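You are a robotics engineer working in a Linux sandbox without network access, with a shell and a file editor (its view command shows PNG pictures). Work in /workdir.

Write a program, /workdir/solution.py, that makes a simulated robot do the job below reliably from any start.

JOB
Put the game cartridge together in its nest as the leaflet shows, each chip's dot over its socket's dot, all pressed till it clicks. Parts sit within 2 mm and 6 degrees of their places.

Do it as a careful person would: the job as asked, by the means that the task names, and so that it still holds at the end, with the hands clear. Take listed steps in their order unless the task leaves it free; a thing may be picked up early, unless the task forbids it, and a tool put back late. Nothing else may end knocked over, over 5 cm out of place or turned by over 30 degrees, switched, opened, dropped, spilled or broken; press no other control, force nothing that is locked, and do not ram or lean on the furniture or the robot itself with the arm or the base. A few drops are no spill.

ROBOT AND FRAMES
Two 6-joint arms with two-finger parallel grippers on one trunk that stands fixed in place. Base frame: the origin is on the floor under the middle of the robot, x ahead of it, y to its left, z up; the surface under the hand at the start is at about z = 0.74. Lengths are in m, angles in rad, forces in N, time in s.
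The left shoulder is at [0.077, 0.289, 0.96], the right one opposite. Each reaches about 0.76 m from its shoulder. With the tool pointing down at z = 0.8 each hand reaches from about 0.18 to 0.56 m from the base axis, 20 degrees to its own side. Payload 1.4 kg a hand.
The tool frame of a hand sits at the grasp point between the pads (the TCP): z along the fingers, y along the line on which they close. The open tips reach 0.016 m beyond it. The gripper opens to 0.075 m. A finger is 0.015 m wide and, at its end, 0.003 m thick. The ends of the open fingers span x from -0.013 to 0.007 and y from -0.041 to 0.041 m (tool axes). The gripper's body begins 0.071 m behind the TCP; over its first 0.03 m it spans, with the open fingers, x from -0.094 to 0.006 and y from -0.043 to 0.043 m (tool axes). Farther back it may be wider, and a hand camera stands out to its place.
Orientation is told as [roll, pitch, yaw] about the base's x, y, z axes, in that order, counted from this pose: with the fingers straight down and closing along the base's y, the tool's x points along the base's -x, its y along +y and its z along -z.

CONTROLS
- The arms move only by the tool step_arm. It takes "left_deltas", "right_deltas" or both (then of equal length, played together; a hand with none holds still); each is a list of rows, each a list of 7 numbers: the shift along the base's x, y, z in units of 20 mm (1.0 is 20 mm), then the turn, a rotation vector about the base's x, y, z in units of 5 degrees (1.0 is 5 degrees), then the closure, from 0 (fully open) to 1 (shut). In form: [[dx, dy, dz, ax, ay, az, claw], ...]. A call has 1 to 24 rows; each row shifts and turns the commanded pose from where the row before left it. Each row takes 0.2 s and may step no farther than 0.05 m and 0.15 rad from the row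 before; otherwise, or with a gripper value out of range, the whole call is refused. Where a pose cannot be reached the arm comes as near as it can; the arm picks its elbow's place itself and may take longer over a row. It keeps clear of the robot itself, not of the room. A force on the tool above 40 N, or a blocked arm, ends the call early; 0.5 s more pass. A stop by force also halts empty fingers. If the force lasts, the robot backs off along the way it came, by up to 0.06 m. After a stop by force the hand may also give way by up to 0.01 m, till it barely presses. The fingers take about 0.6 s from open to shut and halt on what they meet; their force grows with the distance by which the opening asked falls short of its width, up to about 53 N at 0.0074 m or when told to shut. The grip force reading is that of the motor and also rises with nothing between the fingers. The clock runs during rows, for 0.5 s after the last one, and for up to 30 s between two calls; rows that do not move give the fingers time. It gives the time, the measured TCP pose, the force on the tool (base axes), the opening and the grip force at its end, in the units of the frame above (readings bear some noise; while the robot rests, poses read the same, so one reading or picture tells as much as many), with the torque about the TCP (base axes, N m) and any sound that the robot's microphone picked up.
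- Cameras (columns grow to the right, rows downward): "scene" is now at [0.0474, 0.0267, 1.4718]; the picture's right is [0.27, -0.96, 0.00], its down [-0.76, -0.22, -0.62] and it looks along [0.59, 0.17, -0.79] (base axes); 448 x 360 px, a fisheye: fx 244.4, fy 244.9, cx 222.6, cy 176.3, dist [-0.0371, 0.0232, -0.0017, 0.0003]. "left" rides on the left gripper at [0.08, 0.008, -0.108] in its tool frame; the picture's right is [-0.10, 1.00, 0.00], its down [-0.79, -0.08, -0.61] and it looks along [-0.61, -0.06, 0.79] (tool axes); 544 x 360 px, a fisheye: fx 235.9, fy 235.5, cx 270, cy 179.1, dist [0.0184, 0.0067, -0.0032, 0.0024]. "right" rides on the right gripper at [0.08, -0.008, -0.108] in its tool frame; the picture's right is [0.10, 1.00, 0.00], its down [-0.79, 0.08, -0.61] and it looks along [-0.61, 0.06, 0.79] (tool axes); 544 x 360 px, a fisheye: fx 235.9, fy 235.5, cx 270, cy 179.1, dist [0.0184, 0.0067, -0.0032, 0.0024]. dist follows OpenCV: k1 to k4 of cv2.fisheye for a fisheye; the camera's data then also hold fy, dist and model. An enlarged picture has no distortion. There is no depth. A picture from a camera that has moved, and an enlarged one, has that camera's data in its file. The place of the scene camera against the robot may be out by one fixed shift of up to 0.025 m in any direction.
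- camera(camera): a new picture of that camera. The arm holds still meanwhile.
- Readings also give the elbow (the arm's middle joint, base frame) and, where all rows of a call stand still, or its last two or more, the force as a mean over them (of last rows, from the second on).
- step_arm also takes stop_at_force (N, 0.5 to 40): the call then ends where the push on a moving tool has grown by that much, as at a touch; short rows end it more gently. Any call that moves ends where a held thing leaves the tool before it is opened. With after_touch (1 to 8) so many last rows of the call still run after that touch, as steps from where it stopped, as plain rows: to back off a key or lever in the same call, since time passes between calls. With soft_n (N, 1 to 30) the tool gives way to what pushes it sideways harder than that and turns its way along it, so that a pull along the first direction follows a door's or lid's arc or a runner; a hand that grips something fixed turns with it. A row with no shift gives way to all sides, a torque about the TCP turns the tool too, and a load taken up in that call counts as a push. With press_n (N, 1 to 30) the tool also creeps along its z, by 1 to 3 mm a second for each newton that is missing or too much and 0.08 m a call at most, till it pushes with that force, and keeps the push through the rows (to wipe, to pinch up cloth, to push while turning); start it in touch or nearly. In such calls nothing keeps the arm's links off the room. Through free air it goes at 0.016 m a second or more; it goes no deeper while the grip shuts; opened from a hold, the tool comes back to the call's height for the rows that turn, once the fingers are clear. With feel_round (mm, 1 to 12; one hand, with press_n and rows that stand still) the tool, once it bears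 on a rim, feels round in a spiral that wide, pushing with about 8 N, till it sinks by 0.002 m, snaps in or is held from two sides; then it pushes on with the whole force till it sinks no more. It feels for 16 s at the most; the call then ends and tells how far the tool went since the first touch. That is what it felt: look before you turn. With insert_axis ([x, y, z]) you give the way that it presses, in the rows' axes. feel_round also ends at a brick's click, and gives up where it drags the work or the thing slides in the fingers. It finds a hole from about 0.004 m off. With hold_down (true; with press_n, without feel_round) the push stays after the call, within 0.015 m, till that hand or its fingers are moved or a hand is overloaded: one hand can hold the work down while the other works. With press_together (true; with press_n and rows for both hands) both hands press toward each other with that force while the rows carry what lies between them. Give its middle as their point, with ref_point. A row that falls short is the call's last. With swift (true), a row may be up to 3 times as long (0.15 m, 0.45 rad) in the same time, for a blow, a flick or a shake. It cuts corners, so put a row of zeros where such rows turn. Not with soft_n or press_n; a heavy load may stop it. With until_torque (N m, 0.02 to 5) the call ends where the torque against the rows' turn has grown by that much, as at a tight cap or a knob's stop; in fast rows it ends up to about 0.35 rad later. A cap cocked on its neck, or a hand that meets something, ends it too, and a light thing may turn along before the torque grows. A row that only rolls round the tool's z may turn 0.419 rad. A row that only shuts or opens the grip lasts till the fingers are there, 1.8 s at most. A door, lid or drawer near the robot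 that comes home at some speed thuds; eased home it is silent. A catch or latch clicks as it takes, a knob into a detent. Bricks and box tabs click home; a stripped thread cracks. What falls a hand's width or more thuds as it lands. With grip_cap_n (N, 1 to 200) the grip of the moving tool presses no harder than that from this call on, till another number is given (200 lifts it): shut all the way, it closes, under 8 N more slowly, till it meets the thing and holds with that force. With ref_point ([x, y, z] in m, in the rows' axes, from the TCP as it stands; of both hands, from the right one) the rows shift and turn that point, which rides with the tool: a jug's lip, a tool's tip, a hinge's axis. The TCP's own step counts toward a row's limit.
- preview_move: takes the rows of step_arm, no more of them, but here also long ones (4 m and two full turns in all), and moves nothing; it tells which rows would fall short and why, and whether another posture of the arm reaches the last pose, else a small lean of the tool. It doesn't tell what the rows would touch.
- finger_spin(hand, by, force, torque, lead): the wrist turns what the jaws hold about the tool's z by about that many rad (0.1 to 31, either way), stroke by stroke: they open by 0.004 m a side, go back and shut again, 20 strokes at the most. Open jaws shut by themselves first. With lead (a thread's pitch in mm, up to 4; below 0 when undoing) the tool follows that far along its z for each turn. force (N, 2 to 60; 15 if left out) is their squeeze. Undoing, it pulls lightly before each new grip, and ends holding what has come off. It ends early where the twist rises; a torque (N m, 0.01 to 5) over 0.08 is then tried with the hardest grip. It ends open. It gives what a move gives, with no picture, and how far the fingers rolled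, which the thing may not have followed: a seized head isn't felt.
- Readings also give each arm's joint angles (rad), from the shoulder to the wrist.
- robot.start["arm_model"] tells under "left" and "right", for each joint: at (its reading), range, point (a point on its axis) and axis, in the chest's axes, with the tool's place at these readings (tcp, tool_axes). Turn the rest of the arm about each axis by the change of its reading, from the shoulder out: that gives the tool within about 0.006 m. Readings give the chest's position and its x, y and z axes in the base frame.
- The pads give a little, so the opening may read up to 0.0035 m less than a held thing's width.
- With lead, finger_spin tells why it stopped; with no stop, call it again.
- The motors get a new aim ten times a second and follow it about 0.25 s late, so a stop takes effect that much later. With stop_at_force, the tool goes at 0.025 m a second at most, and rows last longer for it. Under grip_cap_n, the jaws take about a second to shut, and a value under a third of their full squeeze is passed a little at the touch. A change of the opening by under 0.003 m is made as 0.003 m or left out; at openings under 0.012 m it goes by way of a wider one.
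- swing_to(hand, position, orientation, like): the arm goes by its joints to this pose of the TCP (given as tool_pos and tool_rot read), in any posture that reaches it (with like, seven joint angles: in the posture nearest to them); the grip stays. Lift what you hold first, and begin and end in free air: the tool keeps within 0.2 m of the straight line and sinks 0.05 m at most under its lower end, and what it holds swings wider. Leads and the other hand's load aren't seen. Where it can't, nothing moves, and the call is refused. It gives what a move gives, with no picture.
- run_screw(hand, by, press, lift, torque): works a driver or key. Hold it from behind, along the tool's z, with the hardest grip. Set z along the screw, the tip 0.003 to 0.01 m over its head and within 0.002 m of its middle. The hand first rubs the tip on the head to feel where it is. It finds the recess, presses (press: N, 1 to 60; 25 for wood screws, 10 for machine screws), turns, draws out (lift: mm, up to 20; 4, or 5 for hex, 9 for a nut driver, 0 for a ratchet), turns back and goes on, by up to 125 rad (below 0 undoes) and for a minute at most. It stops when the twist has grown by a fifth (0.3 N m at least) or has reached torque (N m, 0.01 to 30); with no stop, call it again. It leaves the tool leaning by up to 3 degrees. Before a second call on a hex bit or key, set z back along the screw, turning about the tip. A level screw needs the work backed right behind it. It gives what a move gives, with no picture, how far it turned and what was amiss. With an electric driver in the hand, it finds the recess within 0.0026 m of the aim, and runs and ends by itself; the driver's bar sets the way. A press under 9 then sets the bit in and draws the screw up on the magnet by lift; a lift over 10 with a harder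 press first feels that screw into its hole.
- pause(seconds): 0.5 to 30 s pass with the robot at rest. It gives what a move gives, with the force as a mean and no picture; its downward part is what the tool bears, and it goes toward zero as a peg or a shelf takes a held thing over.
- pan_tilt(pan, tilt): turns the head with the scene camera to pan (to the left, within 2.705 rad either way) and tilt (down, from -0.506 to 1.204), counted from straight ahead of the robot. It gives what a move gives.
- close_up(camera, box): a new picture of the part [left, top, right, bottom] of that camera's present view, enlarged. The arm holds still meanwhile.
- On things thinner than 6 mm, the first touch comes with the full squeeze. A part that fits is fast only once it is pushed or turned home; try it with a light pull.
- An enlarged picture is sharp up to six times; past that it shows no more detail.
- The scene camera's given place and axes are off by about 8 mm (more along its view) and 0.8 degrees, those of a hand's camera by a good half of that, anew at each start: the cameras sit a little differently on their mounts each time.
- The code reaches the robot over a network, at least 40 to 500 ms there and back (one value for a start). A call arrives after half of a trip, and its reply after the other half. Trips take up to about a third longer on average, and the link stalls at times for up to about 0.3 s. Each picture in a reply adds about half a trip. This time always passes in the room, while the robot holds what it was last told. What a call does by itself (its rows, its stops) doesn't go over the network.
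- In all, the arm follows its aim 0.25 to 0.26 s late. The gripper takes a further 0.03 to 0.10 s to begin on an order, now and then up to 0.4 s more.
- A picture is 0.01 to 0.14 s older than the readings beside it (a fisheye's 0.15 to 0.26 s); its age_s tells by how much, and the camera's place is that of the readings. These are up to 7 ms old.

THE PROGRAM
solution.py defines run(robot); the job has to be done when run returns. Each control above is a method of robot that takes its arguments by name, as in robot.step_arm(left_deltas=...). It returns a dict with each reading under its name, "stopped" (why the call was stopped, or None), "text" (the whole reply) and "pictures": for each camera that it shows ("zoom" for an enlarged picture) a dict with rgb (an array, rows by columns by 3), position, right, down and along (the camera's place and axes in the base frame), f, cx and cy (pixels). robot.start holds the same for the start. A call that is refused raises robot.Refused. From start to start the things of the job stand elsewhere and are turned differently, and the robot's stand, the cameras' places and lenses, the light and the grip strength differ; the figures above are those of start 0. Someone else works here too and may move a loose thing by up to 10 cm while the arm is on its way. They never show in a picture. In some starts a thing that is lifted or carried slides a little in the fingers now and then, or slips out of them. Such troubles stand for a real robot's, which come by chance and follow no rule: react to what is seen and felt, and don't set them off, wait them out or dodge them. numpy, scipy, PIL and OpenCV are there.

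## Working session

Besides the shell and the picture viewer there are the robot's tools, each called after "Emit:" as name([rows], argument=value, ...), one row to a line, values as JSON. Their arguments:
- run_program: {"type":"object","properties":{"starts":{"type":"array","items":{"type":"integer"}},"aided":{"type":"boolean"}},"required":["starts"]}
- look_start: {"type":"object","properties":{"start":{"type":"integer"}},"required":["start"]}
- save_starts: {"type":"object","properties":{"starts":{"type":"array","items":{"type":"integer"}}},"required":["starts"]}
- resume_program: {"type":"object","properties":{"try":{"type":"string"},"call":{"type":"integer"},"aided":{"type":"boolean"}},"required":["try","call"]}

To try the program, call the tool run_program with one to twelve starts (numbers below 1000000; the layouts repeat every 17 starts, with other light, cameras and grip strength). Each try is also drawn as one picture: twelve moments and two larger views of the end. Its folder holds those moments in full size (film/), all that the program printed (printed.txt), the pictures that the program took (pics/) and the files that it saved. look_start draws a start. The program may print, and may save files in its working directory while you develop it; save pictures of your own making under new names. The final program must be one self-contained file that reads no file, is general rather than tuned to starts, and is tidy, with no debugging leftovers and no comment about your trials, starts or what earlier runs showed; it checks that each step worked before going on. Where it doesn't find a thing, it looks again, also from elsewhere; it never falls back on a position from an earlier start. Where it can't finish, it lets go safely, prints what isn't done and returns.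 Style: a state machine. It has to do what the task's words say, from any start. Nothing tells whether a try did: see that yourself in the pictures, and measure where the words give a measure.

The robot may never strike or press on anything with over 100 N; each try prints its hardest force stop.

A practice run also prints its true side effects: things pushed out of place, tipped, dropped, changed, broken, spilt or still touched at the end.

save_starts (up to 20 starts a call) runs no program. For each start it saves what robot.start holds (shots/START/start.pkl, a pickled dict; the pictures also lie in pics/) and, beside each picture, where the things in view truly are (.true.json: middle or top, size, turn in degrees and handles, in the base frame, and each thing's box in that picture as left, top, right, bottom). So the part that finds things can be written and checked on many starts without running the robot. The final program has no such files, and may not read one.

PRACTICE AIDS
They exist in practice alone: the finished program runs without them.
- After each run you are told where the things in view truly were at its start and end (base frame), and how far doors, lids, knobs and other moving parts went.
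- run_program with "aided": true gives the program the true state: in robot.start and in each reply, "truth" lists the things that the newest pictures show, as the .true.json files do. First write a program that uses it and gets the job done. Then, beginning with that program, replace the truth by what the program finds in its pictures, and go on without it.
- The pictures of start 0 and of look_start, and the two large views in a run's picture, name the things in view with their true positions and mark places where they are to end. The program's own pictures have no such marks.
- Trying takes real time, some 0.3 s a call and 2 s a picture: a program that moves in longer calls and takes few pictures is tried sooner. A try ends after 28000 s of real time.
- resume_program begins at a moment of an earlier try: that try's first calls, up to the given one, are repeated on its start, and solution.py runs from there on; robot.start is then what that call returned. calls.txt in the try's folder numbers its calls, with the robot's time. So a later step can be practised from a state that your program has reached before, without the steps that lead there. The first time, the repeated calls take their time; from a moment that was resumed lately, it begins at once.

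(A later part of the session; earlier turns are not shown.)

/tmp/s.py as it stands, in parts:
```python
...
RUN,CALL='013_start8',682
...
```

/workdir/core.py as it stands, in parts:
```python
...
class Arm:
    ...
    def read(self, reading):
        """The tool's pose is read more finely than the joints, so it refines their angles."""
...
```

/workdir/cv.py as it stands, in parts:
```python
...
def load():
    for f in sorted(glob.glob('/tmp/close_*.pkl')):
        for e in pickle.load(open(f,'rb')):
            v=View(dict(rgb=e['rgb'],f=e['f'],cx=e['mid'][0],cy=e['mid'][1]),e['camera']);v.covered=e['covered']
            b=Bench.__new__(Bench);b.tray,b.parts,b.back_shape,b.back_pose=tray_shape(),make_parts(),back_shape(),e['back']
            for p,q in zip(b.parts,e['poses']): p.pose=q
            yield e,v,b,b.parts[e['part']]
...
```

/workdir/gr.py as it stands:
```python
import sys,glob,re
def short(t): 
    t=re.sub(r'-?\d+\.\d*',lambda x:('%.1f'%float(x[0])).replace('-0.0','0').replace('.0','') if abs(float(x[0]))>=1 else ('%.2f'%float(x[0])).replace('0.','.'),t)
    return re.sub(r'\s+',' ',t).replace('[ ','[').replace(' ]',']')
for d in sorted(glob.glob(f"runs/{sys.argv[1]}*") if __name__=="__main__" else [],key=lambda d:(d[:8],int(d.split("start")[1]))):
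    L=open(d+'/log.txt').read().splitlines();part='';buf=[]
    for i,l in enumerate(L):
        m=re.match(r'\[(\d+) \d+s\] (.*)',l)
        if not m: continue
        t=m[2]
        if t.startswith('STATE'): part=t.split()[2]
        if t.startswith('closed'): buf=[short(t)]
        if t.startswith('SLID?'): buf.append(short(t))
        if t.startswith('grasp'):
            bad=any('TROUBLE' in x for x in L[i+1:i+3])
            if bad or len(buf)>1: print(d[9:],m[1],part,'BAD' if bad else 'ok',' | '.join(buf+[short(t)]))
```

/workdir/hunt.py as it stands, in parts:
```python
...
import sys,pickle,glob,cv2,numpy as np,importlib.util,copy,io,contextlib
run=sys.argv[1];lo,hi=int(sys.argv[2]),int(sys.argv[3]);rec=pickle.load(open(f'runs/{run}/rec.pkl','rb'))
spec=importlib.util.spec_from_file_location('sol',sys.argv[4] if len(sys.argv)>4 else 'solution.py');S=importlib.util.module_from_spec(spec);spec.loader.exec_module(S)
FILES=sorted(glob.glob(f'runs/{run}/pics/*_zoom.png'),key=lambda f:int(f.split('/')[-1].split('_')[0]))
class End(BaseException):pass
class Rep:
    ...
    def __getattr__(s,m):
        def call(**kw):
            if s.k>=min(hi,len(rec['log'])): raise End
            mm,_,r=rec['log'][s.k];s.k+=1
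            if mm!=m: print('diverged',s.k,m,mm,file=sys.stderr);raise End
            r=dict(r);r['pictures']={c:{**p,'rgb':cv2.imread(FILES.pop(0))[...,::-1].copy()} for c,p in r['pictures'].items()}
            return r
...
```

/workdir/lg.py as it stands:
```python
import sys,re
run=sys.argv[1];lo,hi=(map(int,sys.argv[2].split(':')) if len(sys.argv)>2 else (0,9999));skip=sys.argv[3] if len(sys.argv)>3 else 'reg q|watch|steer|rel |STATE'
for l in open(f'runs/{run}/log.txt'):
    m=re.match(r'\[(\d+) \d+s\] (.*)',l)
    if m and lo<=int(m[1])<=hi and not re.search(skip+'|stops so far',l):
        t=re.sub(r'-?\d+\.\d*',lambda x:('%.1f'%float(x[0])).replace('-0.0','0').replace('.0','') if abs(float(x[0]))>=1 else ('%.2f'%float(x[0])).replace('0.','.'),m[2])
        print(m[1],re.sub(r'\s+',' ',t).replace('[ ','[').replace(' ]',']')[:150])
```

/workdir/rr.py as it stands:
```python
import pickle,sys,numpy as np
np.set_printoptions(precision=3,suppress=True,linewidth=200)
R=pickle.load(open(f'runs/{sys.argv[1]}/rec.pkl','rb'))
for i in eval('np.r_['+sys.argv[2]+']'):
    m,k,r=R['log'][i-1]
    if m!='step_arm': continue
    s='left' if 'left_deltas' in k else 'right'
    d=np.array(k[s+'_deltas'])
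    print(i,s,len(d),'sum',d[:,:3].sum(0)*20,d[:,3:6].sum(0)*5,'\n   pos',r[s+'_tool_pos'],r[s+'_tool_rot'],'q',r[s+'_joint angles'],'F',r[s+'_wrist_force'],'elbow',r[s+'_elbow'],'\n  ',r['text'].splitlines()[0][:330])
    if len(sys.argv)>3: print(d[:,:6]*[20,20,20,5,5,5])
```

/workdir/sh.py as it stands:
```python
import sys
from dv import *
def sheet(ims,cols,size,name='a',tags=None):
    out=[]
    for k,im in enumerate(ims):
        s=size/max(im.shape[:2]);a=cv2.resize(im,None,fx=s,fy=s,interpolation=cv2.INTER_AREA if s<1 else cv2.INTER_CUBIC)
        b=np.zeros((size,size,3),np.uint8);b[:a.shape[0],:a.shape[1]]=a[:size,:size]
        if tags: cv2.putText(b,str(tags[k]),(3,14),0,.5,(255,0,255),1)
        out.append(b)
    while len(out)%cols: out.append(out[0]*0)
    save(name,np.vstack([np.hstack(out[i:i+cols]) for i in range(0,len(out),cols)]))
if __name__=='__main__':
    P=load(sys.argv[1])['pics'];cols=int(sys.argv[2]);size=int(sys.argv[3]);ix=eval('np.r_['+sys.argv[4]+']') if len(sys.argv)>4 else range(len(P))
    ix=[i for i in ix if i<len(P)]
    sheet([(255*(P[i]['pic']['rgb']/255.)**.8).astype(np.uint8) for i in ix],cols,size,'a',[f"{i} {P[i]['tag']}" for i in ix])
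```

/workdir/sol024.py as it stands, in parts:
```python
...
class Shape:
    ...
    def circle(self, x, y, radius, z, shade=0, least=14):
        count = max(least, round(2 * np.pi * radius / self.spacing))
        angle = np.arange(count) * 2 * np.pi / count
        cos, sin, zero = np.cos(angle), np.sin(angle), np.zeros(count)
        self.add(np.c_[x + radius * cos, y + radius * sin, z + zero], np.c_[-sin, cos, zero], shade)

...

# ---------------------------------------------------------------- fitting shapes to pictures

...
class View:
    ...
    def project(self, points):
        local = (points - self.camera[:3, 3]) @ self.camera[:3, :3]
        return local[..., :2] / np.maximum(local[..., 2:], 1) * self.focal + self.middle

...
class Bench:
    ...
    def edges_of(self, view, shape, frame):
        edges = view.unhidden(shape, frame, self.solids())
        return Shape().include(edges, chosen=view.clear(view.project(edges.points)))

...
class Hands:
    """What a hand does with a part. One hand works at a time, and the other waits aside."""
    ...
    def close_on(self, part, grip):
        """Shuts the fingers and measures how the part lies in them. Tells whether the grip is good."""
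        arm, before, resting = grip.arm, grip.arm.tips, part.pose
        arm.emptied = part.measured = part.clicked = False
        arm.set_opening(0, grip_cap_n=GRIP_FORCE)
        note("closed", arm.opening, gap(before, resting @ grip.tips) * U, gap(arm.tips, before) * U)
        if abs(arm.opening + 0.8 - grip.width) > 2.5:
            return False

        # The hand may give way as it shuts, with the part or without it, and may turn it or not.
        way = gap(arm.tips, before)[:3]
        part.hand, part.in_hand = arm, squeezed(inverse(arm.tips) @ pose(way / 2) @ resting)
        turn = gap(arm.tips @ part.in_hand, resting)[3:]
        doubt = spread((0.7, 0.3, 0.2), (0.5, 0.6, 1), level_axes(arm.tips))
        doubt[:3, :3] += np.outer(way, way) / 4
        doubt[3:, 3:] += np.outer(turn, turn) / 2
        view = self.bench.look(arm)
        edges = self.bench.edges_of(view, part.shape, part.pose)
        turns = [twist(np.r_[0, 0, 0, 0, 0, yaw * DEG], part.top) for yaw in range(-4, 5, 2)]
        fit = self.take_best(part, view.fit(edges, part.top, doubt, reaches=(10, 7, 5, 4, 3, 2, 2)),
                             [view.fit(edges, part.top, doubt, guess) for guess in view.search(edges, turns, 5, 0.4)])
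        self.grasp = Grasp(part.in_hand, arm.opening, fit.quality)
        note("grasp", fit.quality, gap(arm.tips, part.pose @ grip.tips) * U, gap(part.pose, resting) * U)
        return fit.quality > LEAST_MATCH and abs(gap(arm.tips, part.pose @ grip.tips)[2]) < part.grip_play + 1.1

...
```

```bash
cd /workdir; cat > rz.py <<'E'
"python3 rz.py RUN sol calls partindex [half mm] [cols]: zoomed crops round a part, raw and with overlay"
import sys,pickle,glob,cv2,numpy as np,importlib.util,io,contextlib
run=sys.argv[1];rec=pickle.load(open(f'runs/{run}/rec.pkl','rb'))
spec=importlib.util.spec_from_file_location('sol',sys.argv[2]);S=importlib.util.module_from_spec(spec);spec.loader.exec_module(S)
want=set(eval('np.r_['+sys.argv[3]+']').tolist());K=int(sys.argv[4]);H=float(sys.argv[5]) if len(sys.argv)>5 else 18;ims={};N=int(sys.argv[7]) if len(sys.argv)>7 else 380
FILES=sorted(glob.glob(f'runs/{run}/pics/*_zoom.png'),key=lambda f:int(f.split('/')[-1].split('_')[0]))
class End(BaseException):pass
class Rep:
    start=rec['start'];Refused=RuntimeError;k=0
    def __getattr__(s,m):
        def call(**kw):
            if s.k>=len(rec['log']) or s.k>max(want): raise End
            mm,_,r=rec['log'][s.k];s.k+=1
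            if mm!=m: print('diverged',s.k,m,mm,file=sys.stderr);raise End
            r=dict(r);r['pictures']={c:{**p,'rgb':cv2.imread(FILES.pop(0))[...,::-1].copy()} for c,p in r['pictures'].items()}
            return r
        return call
def hook(b,v):
    p=b.parts[K]
    if S.STATE['n'] in want and p.pose is not None:
        c=v.project(p.top);h=H*v.focal/np.linalg.norm(p.top-v.camera[:3,3]);k=N/(2*h)
        im=cv2.warpAffine(v.rgb,np.array([[k,0,N/2-k*c[0]],[0,k,N/2-k*c[1]]]),(N,N),flags=cv2.INTER_CUBIC)
        im=(255*(im/255)**0.75).astype(np.uint8)[...,::-1].copy()
        for q in (v.project(b.edges_of(v,p.shape,p.pose).points)-c)*k+N/2: cv2.circle(im,(int(q[0]*16),int(q[1]*16)),14,(0,0,255),-1,cv2.LINE_AA,4)
        cv2.putText(im,str(S.STATE['n']),(4,16),0,.5,(255,255,0),1);ims[S.STATE['n']]=im
S.STATE['draw']=hook
if hasattr(S.Hands,'take_best'):
    tb=S.Hands.take_best
    def g(self,*a):
        f=tb(self,*a);hook(self.bench,S.STATE['view']);return f
    S.Hands.take_best=g
try:
    with contextlib.redirect_stdout(io.StringIO()): S.run(Rep())
except End:pass
C=int(sys.argv[6]) if len(sys.argv)>6 else 4;L=list(ims.values());L+=[0*L[0]]*(-len(L)%C)
cv2.imwrite(sys.argv[8] if len(sys.argv)>8 else 'v/a.png',np.vstack([np.hstack(L[i:i+C]) for i in range(0,len(L),C)]))
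E
python3 rz.py 024_start25 sol024.py 312,314,326,330 5 18 4 380 v/b1.png & python3 rz.py 024_start27 sol024.py 349,351,368,372 5 18 4 380 v/b2.png; wait;  python3 rz.py 024_start26 sol024.py 384,386,411,415 5 18 4 380 v/b3.png; python3 -c "
import cv2,numpy as np
cv2.imwrite('v/a.png',np.vstack([cv2.imread(f'v/b{i}.png') for i in (1,2,3)]))"
```

```text
(no output)
```

View /workdir/v/a.png

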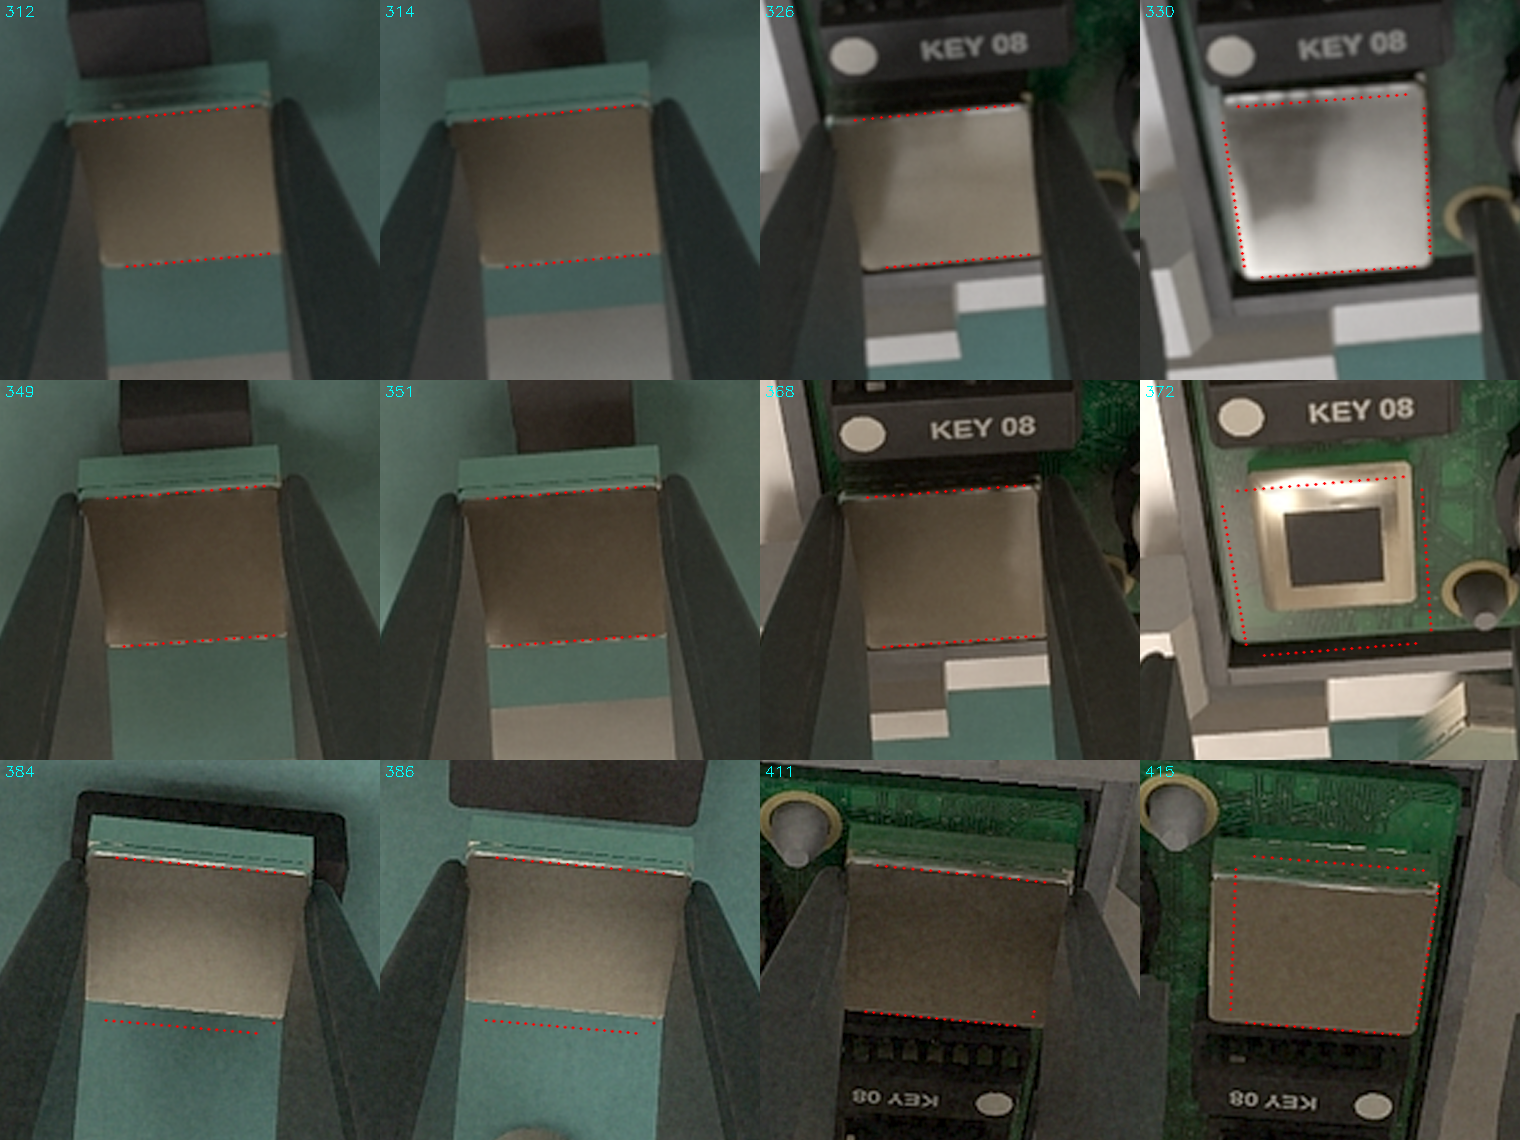

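```bash
cd /workdir; python3 lg.py 024_start25 298:314 'STATE' ; echo; python3 lg.py 024_start27 366:373 'STATE'; python3 - <<'E'
import pickle,numpy as np
np.set_printoptions(precision=1,suppress=True,linewidth=200)
R=pickle.load(open('runs/024_start27/rec.pkl','rb'))
for i in range(364,373):
    m,k,r=R['log'][i-1]
    if m=='step_arm': print(i,r['time_s'],np.array(r['left_tool_pos'])*1000,r['left_gripper_width'],r['left_finger_force'],r['left_wrist_force'],np.array(k['left_deltas'])[:,:3].sum(0)*20,len(k['left_deltas']),k['left_deltas'][-1][6])
E
```

```text
300  reg q .76 1010 [2.5 2.5 .56 .73 -.87 .31] sd [6.9 6.3 7.6]
301  reg q .85 628 [.06 -.16 -.41 .06 .04 .02] sd [.90 .80 .90]
301 seek 12 1 [-54.6 -190.1 8 .06 .00]
301 route left 18.1 -89.9 15 True [-14.3 -30.1 13.1] -90
304  reg q .97 442 [.68 .68 -.92 -.30 .25 -.17] sd [6.4 6.1 7]
306  reg q .99 421 [-.31 -.37 .22 -.12 .05 -.15] sd [.90 .90 1]
306 steer [-1.8 .47 -3.9 .50 .25 -.03] .24 1.8
308  reg q .98 414 [.14 .43 -.35 .12 -.03 .01] sd [.90 .80 1]
308 steer [-.33 -.29 -.96 .55 -.00 .07] .43 .47
310  reg q .98 397 [-.13 -.60 .07 -.09 .07 -.08] sd [.90 .90 1]
310 steer [-1.3 .31 -.04 .29 .21 -.10] .53 .89
311 closed 17.3 [1.3 -.31 .04 -.29 -.21 .10] [.54 -2.7 -.00 -.05 -.17 -.18]
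312  reg q .97 101 [.15 -.04 -.19 -.01 -.01 .03] sd [.90 .90 1]
312 grasp 1 [-.61 2.2 -.08 .07 -.07 -.22] [2.6 -5.3 -.09 -.43 -.31 .17]
314  reg q .97 99 [-.51 .20 -1.4 .13 .08 -.00] sd [.90 .90 1]
314 watch 1 [-.00 -.00 .02 -.00 -.36 -.00]

366  reg q .76 1630 [-.44 -1.1 -.17 -.12 .06 -.01] sd [.80 .80 .80]
366 SLID? .72 [1, 1, 1, .79, 1] .95
366 watch 1 [-.10 -.00 .20 .23 -2.4 1.4]
366 steer [-.14 .41 -1.1 2.5 .09 .61] 1.4 1.5
368  reg q .72 1601 [.47 -.05 .93 .01 -.10 -.05] sd [.80 .80 .70]
368 watch .97 [.07 .00 .07 -.04 -.53 .05]
368 landed [-.67 .31 1.7 -.43 .21 .84] 1 3.3
370 let go 10.2
372  reg q .80 1688 [.08 .61 -1 .12 .01 .14] sd [.80 .80 .80]
372 back 360 980 [-.67 .40 .09]
372 rest .90 [-1.8 .26 -.15 -1.2 .39 -.09] False
372 TROUBLE it is not in its seat
364 387.5 [394.2  86.5 786.8] 0.0172 31.1 [-1.3, 1.5, -0.3] [-0.7 -1.4  0.1] 2 1.0
365 388.5 [395.1  87.8 787. ] 0.0172 31.3 [0.0, 0.0, -0.3] [2.9 4.8 0.3] 2 1.0
367 390.4 [392.7  89.3 780.7] 0.0172 31.0 [-2.1, 0.7, 3.3] [ -8.3   3.5 -18.3] 5 1.0
369 391.8 [392.8  89.3 781.2] 0.0172 30.8 [-2.3, 0.8, -0.8] [ 5.1 -3.4 12. ] 3 1.0
370 392.9 [392.4  89.3 781.6] 0.0282 0.1 [-0.4, 0.0, 0.1] [0. 0. 0.] 2 0.6266666666666667
371 394.6 [394.2  87.7 802. ] 0.0282 0.2 [-0.6, -0.5, -1.6] [ 4.4 -3.1 29.2] 5 0.6266666666666667
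```

```bash
cd /workdir; cat > gr2.py <<'E'
import sys,glob,re
from gr import short
for d in sorted(sum((glob.glob(f'runs/{p}*') for p in sys.argv[2:]),[])):
    L=open(d+'/log.txt').read().splitlines();part='';out=None
    for i,l in enumerate(L):
        m=re.match(r'\[(\d+) \d+s\] (.*)',l)
        if not m: continue
        t=m[2];v=[[float(x) for x in b.replace(',',' ').split()] for b in re.findall(r'\[([-\d\s.e,+]+)\]',t)]
        f=lambda a:' '.join('%.1f'%x for x in a).replace('-0.0','0').replace('0.0','0').replace('0.','.')
        if t.startswith('STATE'): part=t.split()[2]
        if part!=sys.argv[1]: continue
        if t.startswith('route'): route=t.split()[1][0]+' y%d p%d'%(round(float(t.split()[3])),round(float(t.split()[4])))
        if t.startswith('closed'): print('\n'+d[7]+d[14:],m[1],route,'op',t.split()[1],'way',f(v[1][:3]),end='');out=1
        if out and 'reg q' in t: print(' reg',t.split()[3],f(v[0][:3]),end='');out=0
        if t.startswith('grasp'): print(' off',f(v[0][:3]),'moved',f(v[1][:3]),end='')
        if t.startswith('landed'): print(' | L',f(v[0][:3]),end='')
        if t.startswith('rest'): print(' R',f(v[0][:5]),end='')
        if t.startswith('TROUBLE'): print(' T',end='')
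E
python3 gr2.py tin 019 022 024 | cut -c1-200
```

```text
913 494 r y90 p0 op 17.5 way .2 .1 0 reg 52 .2 0 0 off 0 -.9 0 moved .4 .8 0 | L .2 .3 2.2 R -.2 .1 1.3 -.9 0 R 0 0 -.2 -.3 -.3
93 314 r y90 p0 op 17.3 way -.4 -.3 .2 reg 71 -.3 -.2 -.2 off 0 -1.0 -.1 moved -1.0 .8 -.1 | L .6 .7 1.2 R .2 .1 .9 .2 .1 R .1 0 0 .4 .1
95 429 r y90 p20 op 17.1 way -.1 -.2 -.2 reg 126 -.1 .1 -.1 off -.1 .8 9.8 moved .4 -2.4 -9.1 T
95 443 r y-90 p20 op 17.1 way .2 -.4 -1.2 reg 102 -.1 -.4 0 off .1 -.9 -1.1 moved .1 -.5 -.1 | L -.2 -.2 .8 R .6 -.1 .9 1.2 .2 R 0 0 -.1 -.2 .2
97 304 r y90 p0 op 17.3 way .4 -.4 0 reg 65 .1 .2 .1 off 0 -.5 -.1 moved .6 .1 .1 | L -.1 -.3 .9 R 0 -.1 1.1 1.2 -.1 R .1 0 1.4 .3 .1
99 508 r y90 p10 op 17.3 way .1 .2 -1.4 reg 74 -.1 -.2 -.2 off .2 0 -2.1 moved .5 .2 .7 T
99 526 r y91 p10 op 17.3 way -.1 .2 .2 reg 75 .2 -.2 -.2 off 0 -1.0 -1.5 moved .6 -.1 1.0 | L -.1 .2 2.2 R .1 -.1 1.0 .7 .2 R 0 0 -.2 .3 .4
210 311 l y-90 p10 op 17.1 way .6 0 -1.1 reg 122 -1.0 -.8 .6 off -.2 -.1 .9 moved .9 -.6 -.3 | L 0 -.3 1.4 R .1 -.4 .6 -.6 -.7 R 0 0 0 -.8 -.1
211 562 r y-89 p0 op 17.3 way 0 .2 .1 reg 113 -.1 -.2 -.1 off 0 1.6 .2 moved -.8 -.8 -.1 | L -.1 -.1 .8 R .1 -.1 .6 .7 .1 R .1 0 -.6 .5 0
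212 290 r y90 p0 op 17.3 way 1.7 .5 0 reg 51 -.3 -.2 -.1 off .1 -1.2 -1.0 moved 1.4 0 1.0 | L -.1 .2 2.7 R -.1 -.1 1.6 .2 .1 R -.1 0 .1 .5 .2
214 382 r y91 p20 op 17.2 way -.6 -.8 -1.5 reg 118 .1 .1 .1 off -.1 .2 9.0 moved 0 -2.6 -9.3 T
214 403 r y91 p20 op 17.2 way -.1 .2 0 reg 119 .2 -.1 -.1 off 0 .7 1.2 moved .2 .7 -1.3 T
214 435 l y-90 p10 op 17.2 way -.3 -.4 -.1 reg 249 .2 .6 0 off 0 -1.0 -.3 moved -.3 .5 .8 | L 0 .6 1.6 R 0 -.4 .6 -.8 -.7 R 0 0 -.1 -.5 -.1
215 348 r y90 p0 op 17.5 way .1 -.2 -.9 reg 63 .3 .4 -.1 off 0 -.6 -.5 moved 0 .5 -.4 | L -.5 .5 .9 R .1 -.3 1.2 .6 .2 R 0 0 1.1 0 .2
216 351 r y90 p10 op 17.7 way .6 .4 .2 reg 55 .3 -.2 -.1 off 0 .9 -.4 moved 1.9 0 0 T
216 371 r y-91 p10 op 17.5 way -.1 .5 -.1 reg 118 -.2 .4 -.2 off 0 .9 -9.4 moved 0 .3 8.8 T
216 385 r y88 p10 op 17.3 way -.4 -.6 -1.4 reg 88 .1 0 0 off -.2 -.1 -1.0 moved .3 0 -.1 | L .4 -.4 2.4 R .1 -.1 .9 .4 .2 R 0 0 -.3 .3 0
24 417 r y90 p0 op 17.4 way -.1 -.7 -.1 reg 54 0 -.4 .1 off -.1 -2.5 -.4 moved -.8 .3 .1 | L 0 -.3 2.0 R .4 -.1 .8 1.0 .2 R 0 0 -.5 .9 .1
26 305 r y91 p0 op 17.5 way -.5 -.9 -1.7 reg 52 -.1 .1 0 off -.1 -.7 -.6 moved 0 .1 -.5 | L -.5 .7 1.5 R -.2 -.1 1.2 .3 .1 R -.2 0 1.3 0 .2
417 308 r y-89 p0 op 17.4 way 0 .5 .2 reg 102 -.1 .4 0 off -.1 1.6 -.1 moved -.4 -.6 .1 | L 0 .1 .1 R .3 .1 1.0 .4 -.1 R 0 0 1.5 .2 .1
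418 285 r y90 p10 op 17.3 way -.3 0 0 reg 79 .2 -.1 0 off .1 2.3 -.2 moved .8 -2.0 -.2 | L 0 -.1 2.2 R .2 -.2 1.1 .7 .2 R 0 0 -.3 .8 .1
419 286 r y90 p0 op 17.5 way .6 -.8 .2 reg 56 1.6 -.2 0 off 0 -1.5 -.4 moved 2.1 .4 .2 | L -.3 .9 .1 R .3 .1 .9 .3 .1 R .1 0 0 .2 .1
421 386 r y90 p0 op 17.4 way -.7 -.7 -.8 reg 64 .1 .1 0 off .1 -.6 -.7 moved -1.1 .1 -.3 | L .1 .3 1.5 R .4 .2 1.0 .2 .2 R .1 0 -.4 .5 .1
422 428 r y90 p20 op 17.1 way 0 -1.0 .2 reg 128 .3 -.2 -.4 off 0 -1.9 .4 moved .1 .7 -.2 T T T T | L .6 -.8 3.4 | L -.2 -.2 2.0 R -1.7 -.1 1.9 .8 .6 T R -5.6 4.0 1.9 1.4 7.2 T T
422 553 l y0 p20 op 0.0 way .3 .4 .1 T reg 2023 .1 .6 -.4 T R -6.0 .7 2.0 -3.8 4.8
422 571 l y-89 p25 op 0.0 way 1.9 -.5 1.7 T reg 2060 .6 .9 -.4 T T T
423 318 r y90 p0 op 17.4 way .4 -.3 .2 reg 59 .1 0 -.2 off 0 -.3 -.4 moved 0 0 -.2 | L -.3 .1 .8 R -.2 -.2 1.6 .6 .1 R -.1 0 .9 .1 .2
424 310 r y90 p0 op 17.5 way .2 -.4 .1 reg 57 .4 -.3 .1 off .1 -2.0 -.2 moved .4 .6 .2 | L -.3 .8 .8 R -.1 .1 .9 .1 .1 R -.1 0 .1 .4 .2
425 311 l y-90 p15 op 17.3 way .5 -2.7 0 reg 101 .1 0 -.2 off -.6 2.2 -.1 moved 2.6 -5.3 -.1 | L -.7 .5 1.6 R -.4 0 .1 -3.7 .1 R -.2 2.7 2.6 -5.1 -.8 T R -.2 2.6 2.0 -2.8 -3.7
425 362 l y-91 p15 op 17.3 way .4 .1 .1 reg 1539 -.5 -.3 -.2 off .1 3.3 .7 moved .5 -3.0 .1 | L -.4 -.1 .7 R -.2 -.3 .4 -1.0 -.3 R .3 0 2.2 1.0 -.2
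426 383 r y0 p10 op 19.1 way -.2 -.1 -.4 reg 132 .1 .1 -.1 off -.7 0 -.9 moved .4 -.3 -.3 | L -.8 -.4 .4 R -.8 0 1.7 1.5 0 R .3 .1 2.0 -1.3 1.7 T R .9 -.1 1.9 1.5 -.4 R .8 .5 3.1 -1.6 .3 T
426 471 l y-90 p0 op 19.5 way -.1 -.1 .1 reg 1472 -.2 .1 -.4 off 0 1.1 .2 moved .2 -.3 -.3
426 504 l y-90 p0 op 17.5 way 1.0 -1.2 .2 reg 269 .3 .6 .4 off -.3 -.3 -.3 moved .5 -.9 .6 | L 0 -.3 .9 R 0 .2 1.9 -1.4 -.1 R 0 0 -.3 -.8 -.1
427 348 l y-90 p10 op 17.2 way -.1 .8 -.1 reg 121 -.2 .2 .1 off -.1 3.0 .4 moved -1.4 -1.0 .2 | L -.7 .3 1.7 R -1.8 .3 -.1 -1.2 .4 T
427 382 l y-90 p-10 op 0.0 way -.8 -.1 -.8 T reg 2204 -.9 2.4 -.3 R -.3 -.7 5.9 .1 -.6 T R -4.1 -4.7 2.9 -2.5 1.0 T T R -.1 -.6 1.8 .4 0 R -6.0 -.9 2.9 2.8 -2.8 T R -5.1 -3.0 3.8 -.7 -2.2 T T R .7 -.2
427 529 r y90 p20 op 13.8 way 1.6 .3 -.1 T reg 1867 .5 -.7 -.4 T T
428 481 r y90 p0 op 17.4 way -.3 .1 0 reg 59 -.1 .1 -.3 off .2 .2 .1 moved -.6 .5 -.2 | L 1.1 1.6 2.9 | L 1.0 .6 2.9 | L -.3 .6 .1 R .4 .1 .6 1.1 -.3 R .2 0 1.0 -.5 .2
```

```bash
cd /workdir; cat > pv.py <<'E'
"python3 pv.py RUN calls [cols size]: the raw pictures of these calls"
import sys,pickle,glob,cv2,numpy as np
run=sys.argv[1];rec=pickle.load(open(f'runs/{run}/rec.pkl','rb'));want=set(eval('np.r_['+sys.argv[2]+']').tolist())
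F=sorted(glob.glob(f'runs/{run}/pics/*_zoom.png'),key=lambda f:int(f.split('/')[-1].split('_')[0]));L=[];N=int(sys.argv[4]) if len(sys.argv)>4 else 500;C=int(sys.argv[3]) if len(sys.argv)>3 else 3
for i,(m,k,r) in enumerate(rec['log'],1):
    if 'zoom' in r['pictures']:
        f=F.pop(0)
        if i in want:
            im=cv2.resize(cv2.imread(f),(N,N),interpolation=cv2.INTER_AREA);im=(255*(im/255)**0.8).astype(np.uint8);cv2.putText(im,str(i),(4,16),0,.55,(255,255,0),1);L.append(im)
L+=[0*L[0]]*(-len(L)%C);cv2.imwrite('v/a.png',np.vstack([np.hstack(L[i:i+C]) for i in range(0,len(L),C)]))
E
python3 pv.py 024_start27 368,372,375,387,405,534 3 500; grep -n "heard\|TEXT" runs/024_start27/log.txt | tail -5 | cut -c1-150
```

```text
156:[152 159s] TEXT heard: snap
214:[205 215s] TEXT heard: snap
272:[259 270s] TEXT heard: snap
332:[313 341s] TEXT heard: snap
```

View /workdir/v/a.png

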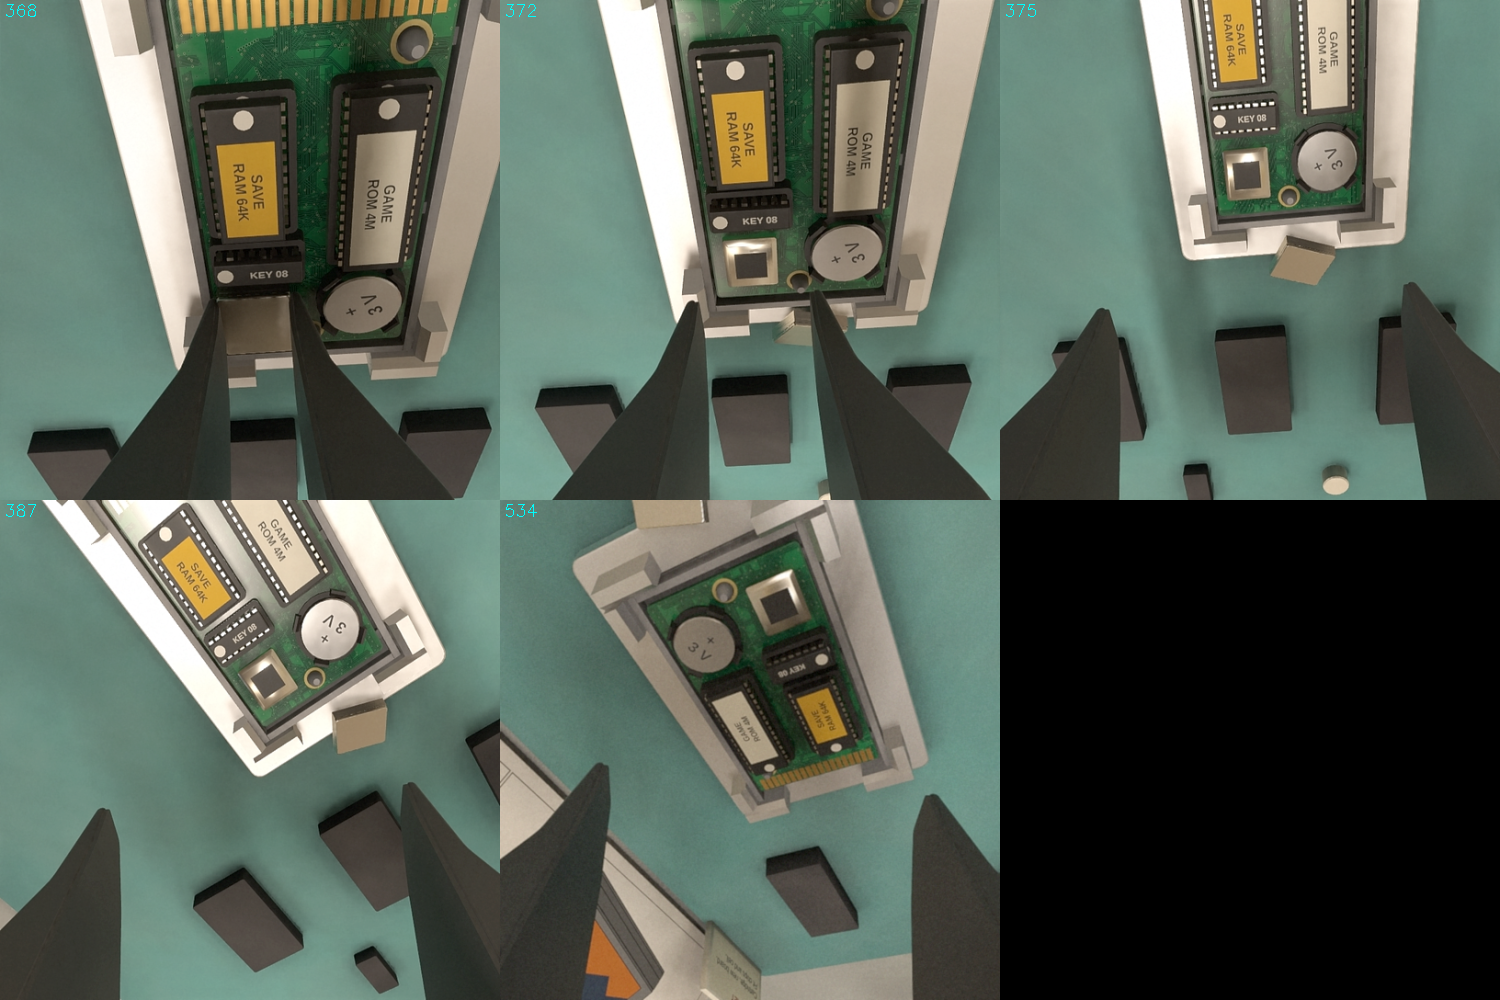

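```bash
cd /workdir; python3 lg.py 024_start22 430:530 'STATE|watch' | awk '!/steer/ || NR%3==0' | cut -c1-110 | head -40;  python3 lg.py 024_start22 515:530 'STATE|watch'; python3 pv.py 024_start22 436,437,500:529:1 4 380
```

```text
431  reg q .91 301 [-.67 .87 -.31 -.06 .08 .11] sd [.90 .80 .90]
434  reg q .66 1628 [31.4 14.9 31.7 3.2 -5.1 .00] sd [4.1 4.4 5.6]
435  reg q .73 1374 [-7.1 -4.3 -13.5 -.81 .99 -.07] sd [.80 .90 1.1]
437  reg q .14 684 [39.6 -8.5 34.3 12.1 3.5 -3.9] sd [2.5 2.6 3.6]
437 SLID? .59 [1, .95, 1, .95, .95] 1
437 TROUBLE the hand's camera shows nothing known
437 route right 17.1 89.9 16.2 True [-13.5 -30.5 13.1] 88
439  reg q .25 1014 [-45.4 -49.3 -13.9 -1.3 -4.8 1.5] sd [2.7 2.7 3.4]
439 SLID? .74 [.97, .97, .97, .97, .97] 1
441  reg q .25 918 [-57.5 -60.9 -12.2 -3.1 -9.2 -.74] sd [2.9 2.9 3.6]
441 SLID? .74 [1, 1, 1, 1, 1] .97
441 SLID [-.29 -.00 -.69 -.32 -.94 -1.3]
441 TROUBLE the hand's camera shows nothing known
441 route right 17.1 88.1 16.5 True [-13.5 -30.5 13.1] 88.3
444  reg q .23 1005 [-46 -48.6 -15.6 -1.7 -5.9 1.6] sd [3 3 3.7]
446  reg q .24 918 [-48.4 -67.1 3.5 -2.8 .67 2.2] sd [3.1 3.2 3.8]
446 TROUBLE the hand's camera shows nothing known
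446 route right 17.1 88 16.6 True [-13.5 -30.5 13.1] 88.3
450  reg q .30 1422 [-40 -76.1 10.6 2 12 2.6] sd [3.3 3.4 4.1]
451  reg q .24 986 [-53.6 -67.7 2.5 -3 -1.2 .24] sd [3.4 3.5 4.2]
453  reg q .71 1195 [-36.1 -19.4 -17.8 -2.3 4.3 .18] sd [3.6 3.8 4.4]
454  reg q .71 844 [-21 -19 .44 -.06 .08 -.02] sd [2.3 2 .90]
456  reg q .65 778 [-5 -5.3 -.41 -1.1 -.17 -.41] sd [1 1 1.1]
456 steer [35.7 20.4 6.7 4.3 -6.4 .87] .99 86.5
458  reg q .57 844 [-5.3 -4.2 .04 .02 .89 .03] sd [1 1 1.1]
460  reg q .59 978 [-5.2 -1 -3.2 -.20 .76 .02] sd [.80 .80 .90]
462  reg q .46 1174 [10 8.4 17.5 2.2 -2.5 .08] sd [1 1.1 1.2]
462 steer [-7 -9.5 -12.7 .07 -.34 -1.1] 1.8 18.6
464  reg q .32 1249 [-17 -10.5 -17 .68 1.7 .35] sd [.80 .90 1.1]
464 TROUBLE the hand's camera shows nothing known
464 route right 17.1 89.9 16.1 True [-13.5 -30.5 13.1] 88.3
466  reg q .25 1126 [-16.8 -18.1 -9.6 -2.2 4.8 .92] sd [1.3 1.4 1.5]
468  reg q .52 1210 [-7.9 -4.8 -14.9 -1.9 2.4 -.37] sd [1.5 1.6 1.9]
470  reg q .56 964 [2.7 .82 .36 -.24 -.08 .29] sd [.90 .90 1]
473  reg q .57 951 [-.41 -.04 -.29 .27 .26 -.22] sd [.80 .90 1]
473 steer [-4.8 -2.1 -.00 -.11 .24 .47] .44 11.7
476  reg q .58 1011 [.63 .31 .11 -.01 .05 -.17] sd [.80 .90 1]
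479  reg q .60 1183 [-.95 .56 -1.5 .81 -.91 .28] sd [.80 .90 1]
481  reg q .61 1187 [.68 1.5 -.86 .21 -.48 .13] sd [.80 .90 1]
481 steer [.74 -.67 2.6 -.47 .39 -.69] 1.1 2.7
517  reg q .63 1099 [-.93 2.3 .35 .08 -.10 .28] sd [.80 .90 1]
517 steer [-.48 -.61 -.68 -.44 .08 1.8] 1.3 1.6
520  reg q .62 1043 [.32 -.36 .32 -.10 -.06 -.09] sd [.80 .90 1]
520 steer [-.83 .57 -1 -.17 .16 2.5] 1.3 2.5
523  reg q .65 1087 [-2 -1.6 -.09 -.19 .42 -.01] sd [.80 .90 1]
523 steer [-.36 -.44 -1.3 -.31 -.39 2.3] 1.3 1.4
525  reg q .61 1092 [-.86 -.57 .86 .00 .20 -.12] sd [.80 .90 1]
525 landed [-.19 -.18 2 -.07 .74 -2.3] 1 2.7
527 let go 10.1
529  reg q .67 1287 [-3 -2.2 -.27 -.61 .42 -.09] sd [.80 .90 1]
529 back 152 709 [.38 .15 -.05]
529 rest .82 [-1.7 -.07 1.9 .83 .63 -.09] False
529 TROUBLE it is not in its seat
```

```bash
cd /workdir; python3 rr.py 024_start22 430:440 | grep -v time_s | cut -c1-190; cp sol024.py solution.py; python3 replay.py 024_start22 434,435,437,453,462,473,525,529 4 400
```

```text
430 right 5 sum [ 6.854  0.625 26.602] [ 0.765 -1.641  0.066] 
   pos [0.4538, -0.1897, 0.7872] [0.089, -0.294, 1.518] q [0.25, 0.749, 0.0, 1.56, 0.831, 1.265, -1.281] F [0.2, 0.6, -2.2] elbow [0.254, -0.251, 1.1529] 
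432 right 4 sum [ 0.529 -0.733 15.002] [ 0.085 -0.164 -0.065] 
   pos [0.456, -0.1894, 0.8043] [0.077, -0.297, 1.52] q [0.248, 0.716, 0.0, 1.545, 0.867, 1.265, -1.283] F [0.0, -1.0, -1.0] elbow [0.2471, -0.2531, 1.159] 
433 right 13 sum [ 38.195 153.491 -18.449] [-4.379  2.526 -0.806] 
   pos [0.5018, -0.0358, 0.7971] [0.098, -0.23, 1.504] q [0.529, 1.325, 0.0, 0.415, 1.354, 1.325, -0.981] F [2.0, 0.4, 0.0] elbow [0.2979, -0.161, 1.0242] 
436 right 9 sum [-35.579 -21.345 -13.416] [1.589 2.164 0.574] 
   pos [0.5044, -0.0363, 0.813] [-0.046, -0.334, 1.567] q [0.522, 0.988, 0.0, 1.016, 0.925, 1.309, -1.011] F [0.5, -0.6, 4.6] elbow [0.268, -0.18, 1.1049] 
438 right 7 sum [-4.431  1.512 -1.692] [-4.808  1.732 -2.171] 
   pos [0.4633, -0.0545, 0.7874] [0.15, -0.18, 1.473] q [0.539, 1.093, 0.0, 0.922, 1.143, 1.339, -0.948] F [-4.6, -2.5, 1.5] elbow [0.2781, -0.1689, 1.0821] 
```

View /workdir/v/a.png

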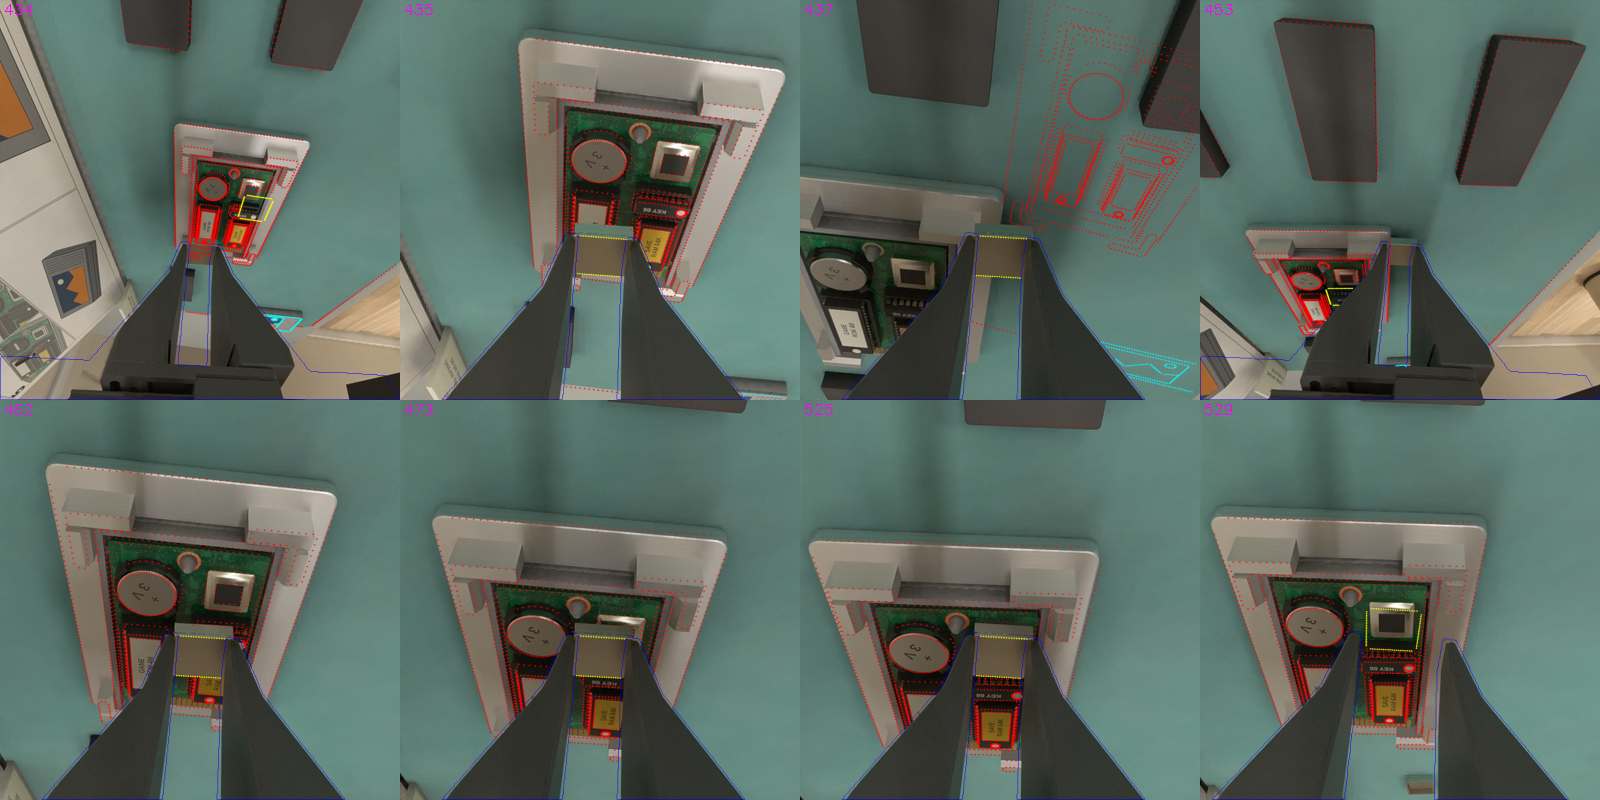

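```bash
cd /workdir; cat > an16.py <<'E'
import pickle,sys,glob,re,numpy as np
rows=[];names=[]
for d in sorted(sum((glob.glob(f'runs/{p}*/rec.pkl') for p in sys.argv[1:]),[])):
    R=pickle.load(open(d,'rb'))['log'];names.append(d.split('/')[1]);seen=set();last={}
    Q={}
    for i,(m,k,r) in enumerate(R,1):
        if m=='step_arm':
            s='left' if 'left_deltas' in k else 'right';q=r[s+'_joint angles'];last[s]=(q,len(k[s+'_deltas']),i)
        if m=='close_up' and k['camera'] in last: Q[i]=last[k['camera']]
    for l in open(d.replace('rec.pkl','log.txt')):
        m=re.match(r'\[(\d+) \d+s\]\s+reg q (\S+) (\d+) \[(.*?)\] sd \[(.*?)\]',l)
        if m and int(m[1]) in Q and float(m[2])>.6 and int(m[1])>20:
            q,n,i=Q[int(m[1])]
            if i!=int(m[1])-1: continue
            c=np.array(m[4].split(),float)[:3];sd=np.array(m[5].split(),float)
            rows.append([len(names)-1,int(m[1]),np.linalg.norm(c),np.linalg.norm(c/sd),q[0],q[1],q[3],n])
X=np.array(rows)
for lo,hi in zip([0,.5,.6,.7,.8,.9,1,1.2,1.5],[.5,.6,.7,.8,.9,1,1.2,1.5,3]):
    c=(X[:,6]>lo)&(X[:,6]<=hi);print('elbow',lo,hi,c.sum(),'>4.5sd',(X[c,3]>4.5).sum(),'>8sd',(X[c,3]>8).sum(), 'starts',len(set(X[c,0])))
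for x in X[(X[:,3]>6.5)]: print(names[int(x[0])],int(x[1]),x[2:].round(2).tolist())
E
python3 an16.py 019 022 024; python3 an15.py 024 | sed 's/np.float64//g'
```

```text
elbow 0 0.5 19 >4.5sd 1 >8sd 1 starts 2
elbow 0.5 0.6 41 >4.5sd 4 >8sd 2 starts 10
elbow 0.6 0.7 174 >4.5sd 2 >8sd 1 starts 17
elbow 0.7 0.8 380 >4.5sd 3 >8sd 0 starts 22
elbow 0.8 0.9 690 >4.5sd 2 >8sd 0 starts 23
elbow 0.9 1 427 >4.5sd 3 >8sd 1 starts 22
elbow 1 1.2 559 >4.5sd 1 >8sd 0 starts 25
elbow 1.2 1.5 922 >4.5sd 3 >8sd 0 starts 25
elbow 1.5 3 999 >4.5sd 3 >8sd 0 starts 25
022_start11 319 [16.66, 18.52, 0.92, 1.22, 0.56, 2.0]
022_start11 322 [13.48, 15.68, 0.92, 1.25, 0.57, 2.0]
022_start11 328 [16.49, 19.18, 0.92, 1.24, 0.63, 2.0]
022_start11 332 [24.43, 6.86, 0.79, 0.82, 1.32, 12.0]
022_start11 658 [5.98, 7.05, 0.72, 1.06, 0.9, 4.0]
024_start22 434 [47.01, 10.1, 0.53, 1.32, 0.42, 13.0]
024_start22 453 [44.69, 11.96, 0.54, 1.09, 0.97, 4.0]
024_start22 456 [7.26, 7.25, 0.54, 1.18, 0.8, 9.0]
024_start22 532 [12.57, 6.9, 0.53, 1.04, 0.76, 8.0]
894 11
elbow 0.3 0.5   0/   0   1/  15   0/   0   0/   0
elbow 0.5 0.6   0/   0   2/  18   0/   0   0/   0
elbow 0.6 0.7   0/   0   4/  59   0/  21   0/   0
elbow 0.7 0.8   0/  10   1/  46   1/  45   0/   0
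elbow 0.8 0.9   0/   8   0/  51   0/  70   0/   0
elbow 0.9 1   0/   1   0/  35   1/  23   1/  29
elbow 1 1.2   0/  15   0/  39   0/  19   0/  49
elbow 1.2 1.5   0/  45   0/  51   0/  43   0/  21
elbow 1.5 3   0/  54   0/  88   0/  28   0/  11
024_start21 [(33, 'L', (0.45), (0.73))] 1
024_start22 [(55, 'L', (0.57), (0.52)), (461, 'R', (0.55), (0.45)), (463, 'R', (0.55), (0.5)), (478, 'R', (0.54), (0.66)), (492, 'R', (0.54), (0.61)), (493, 'R', (0.54), (0.63)), (522, 'R', (0.54), (0.61))] 7
024_start28 [(272, 'L', (0.94), (0.92)), (414, 'L', (0.7), (0.93)), (522, 'R', (0.71), (0.79))] 3
```

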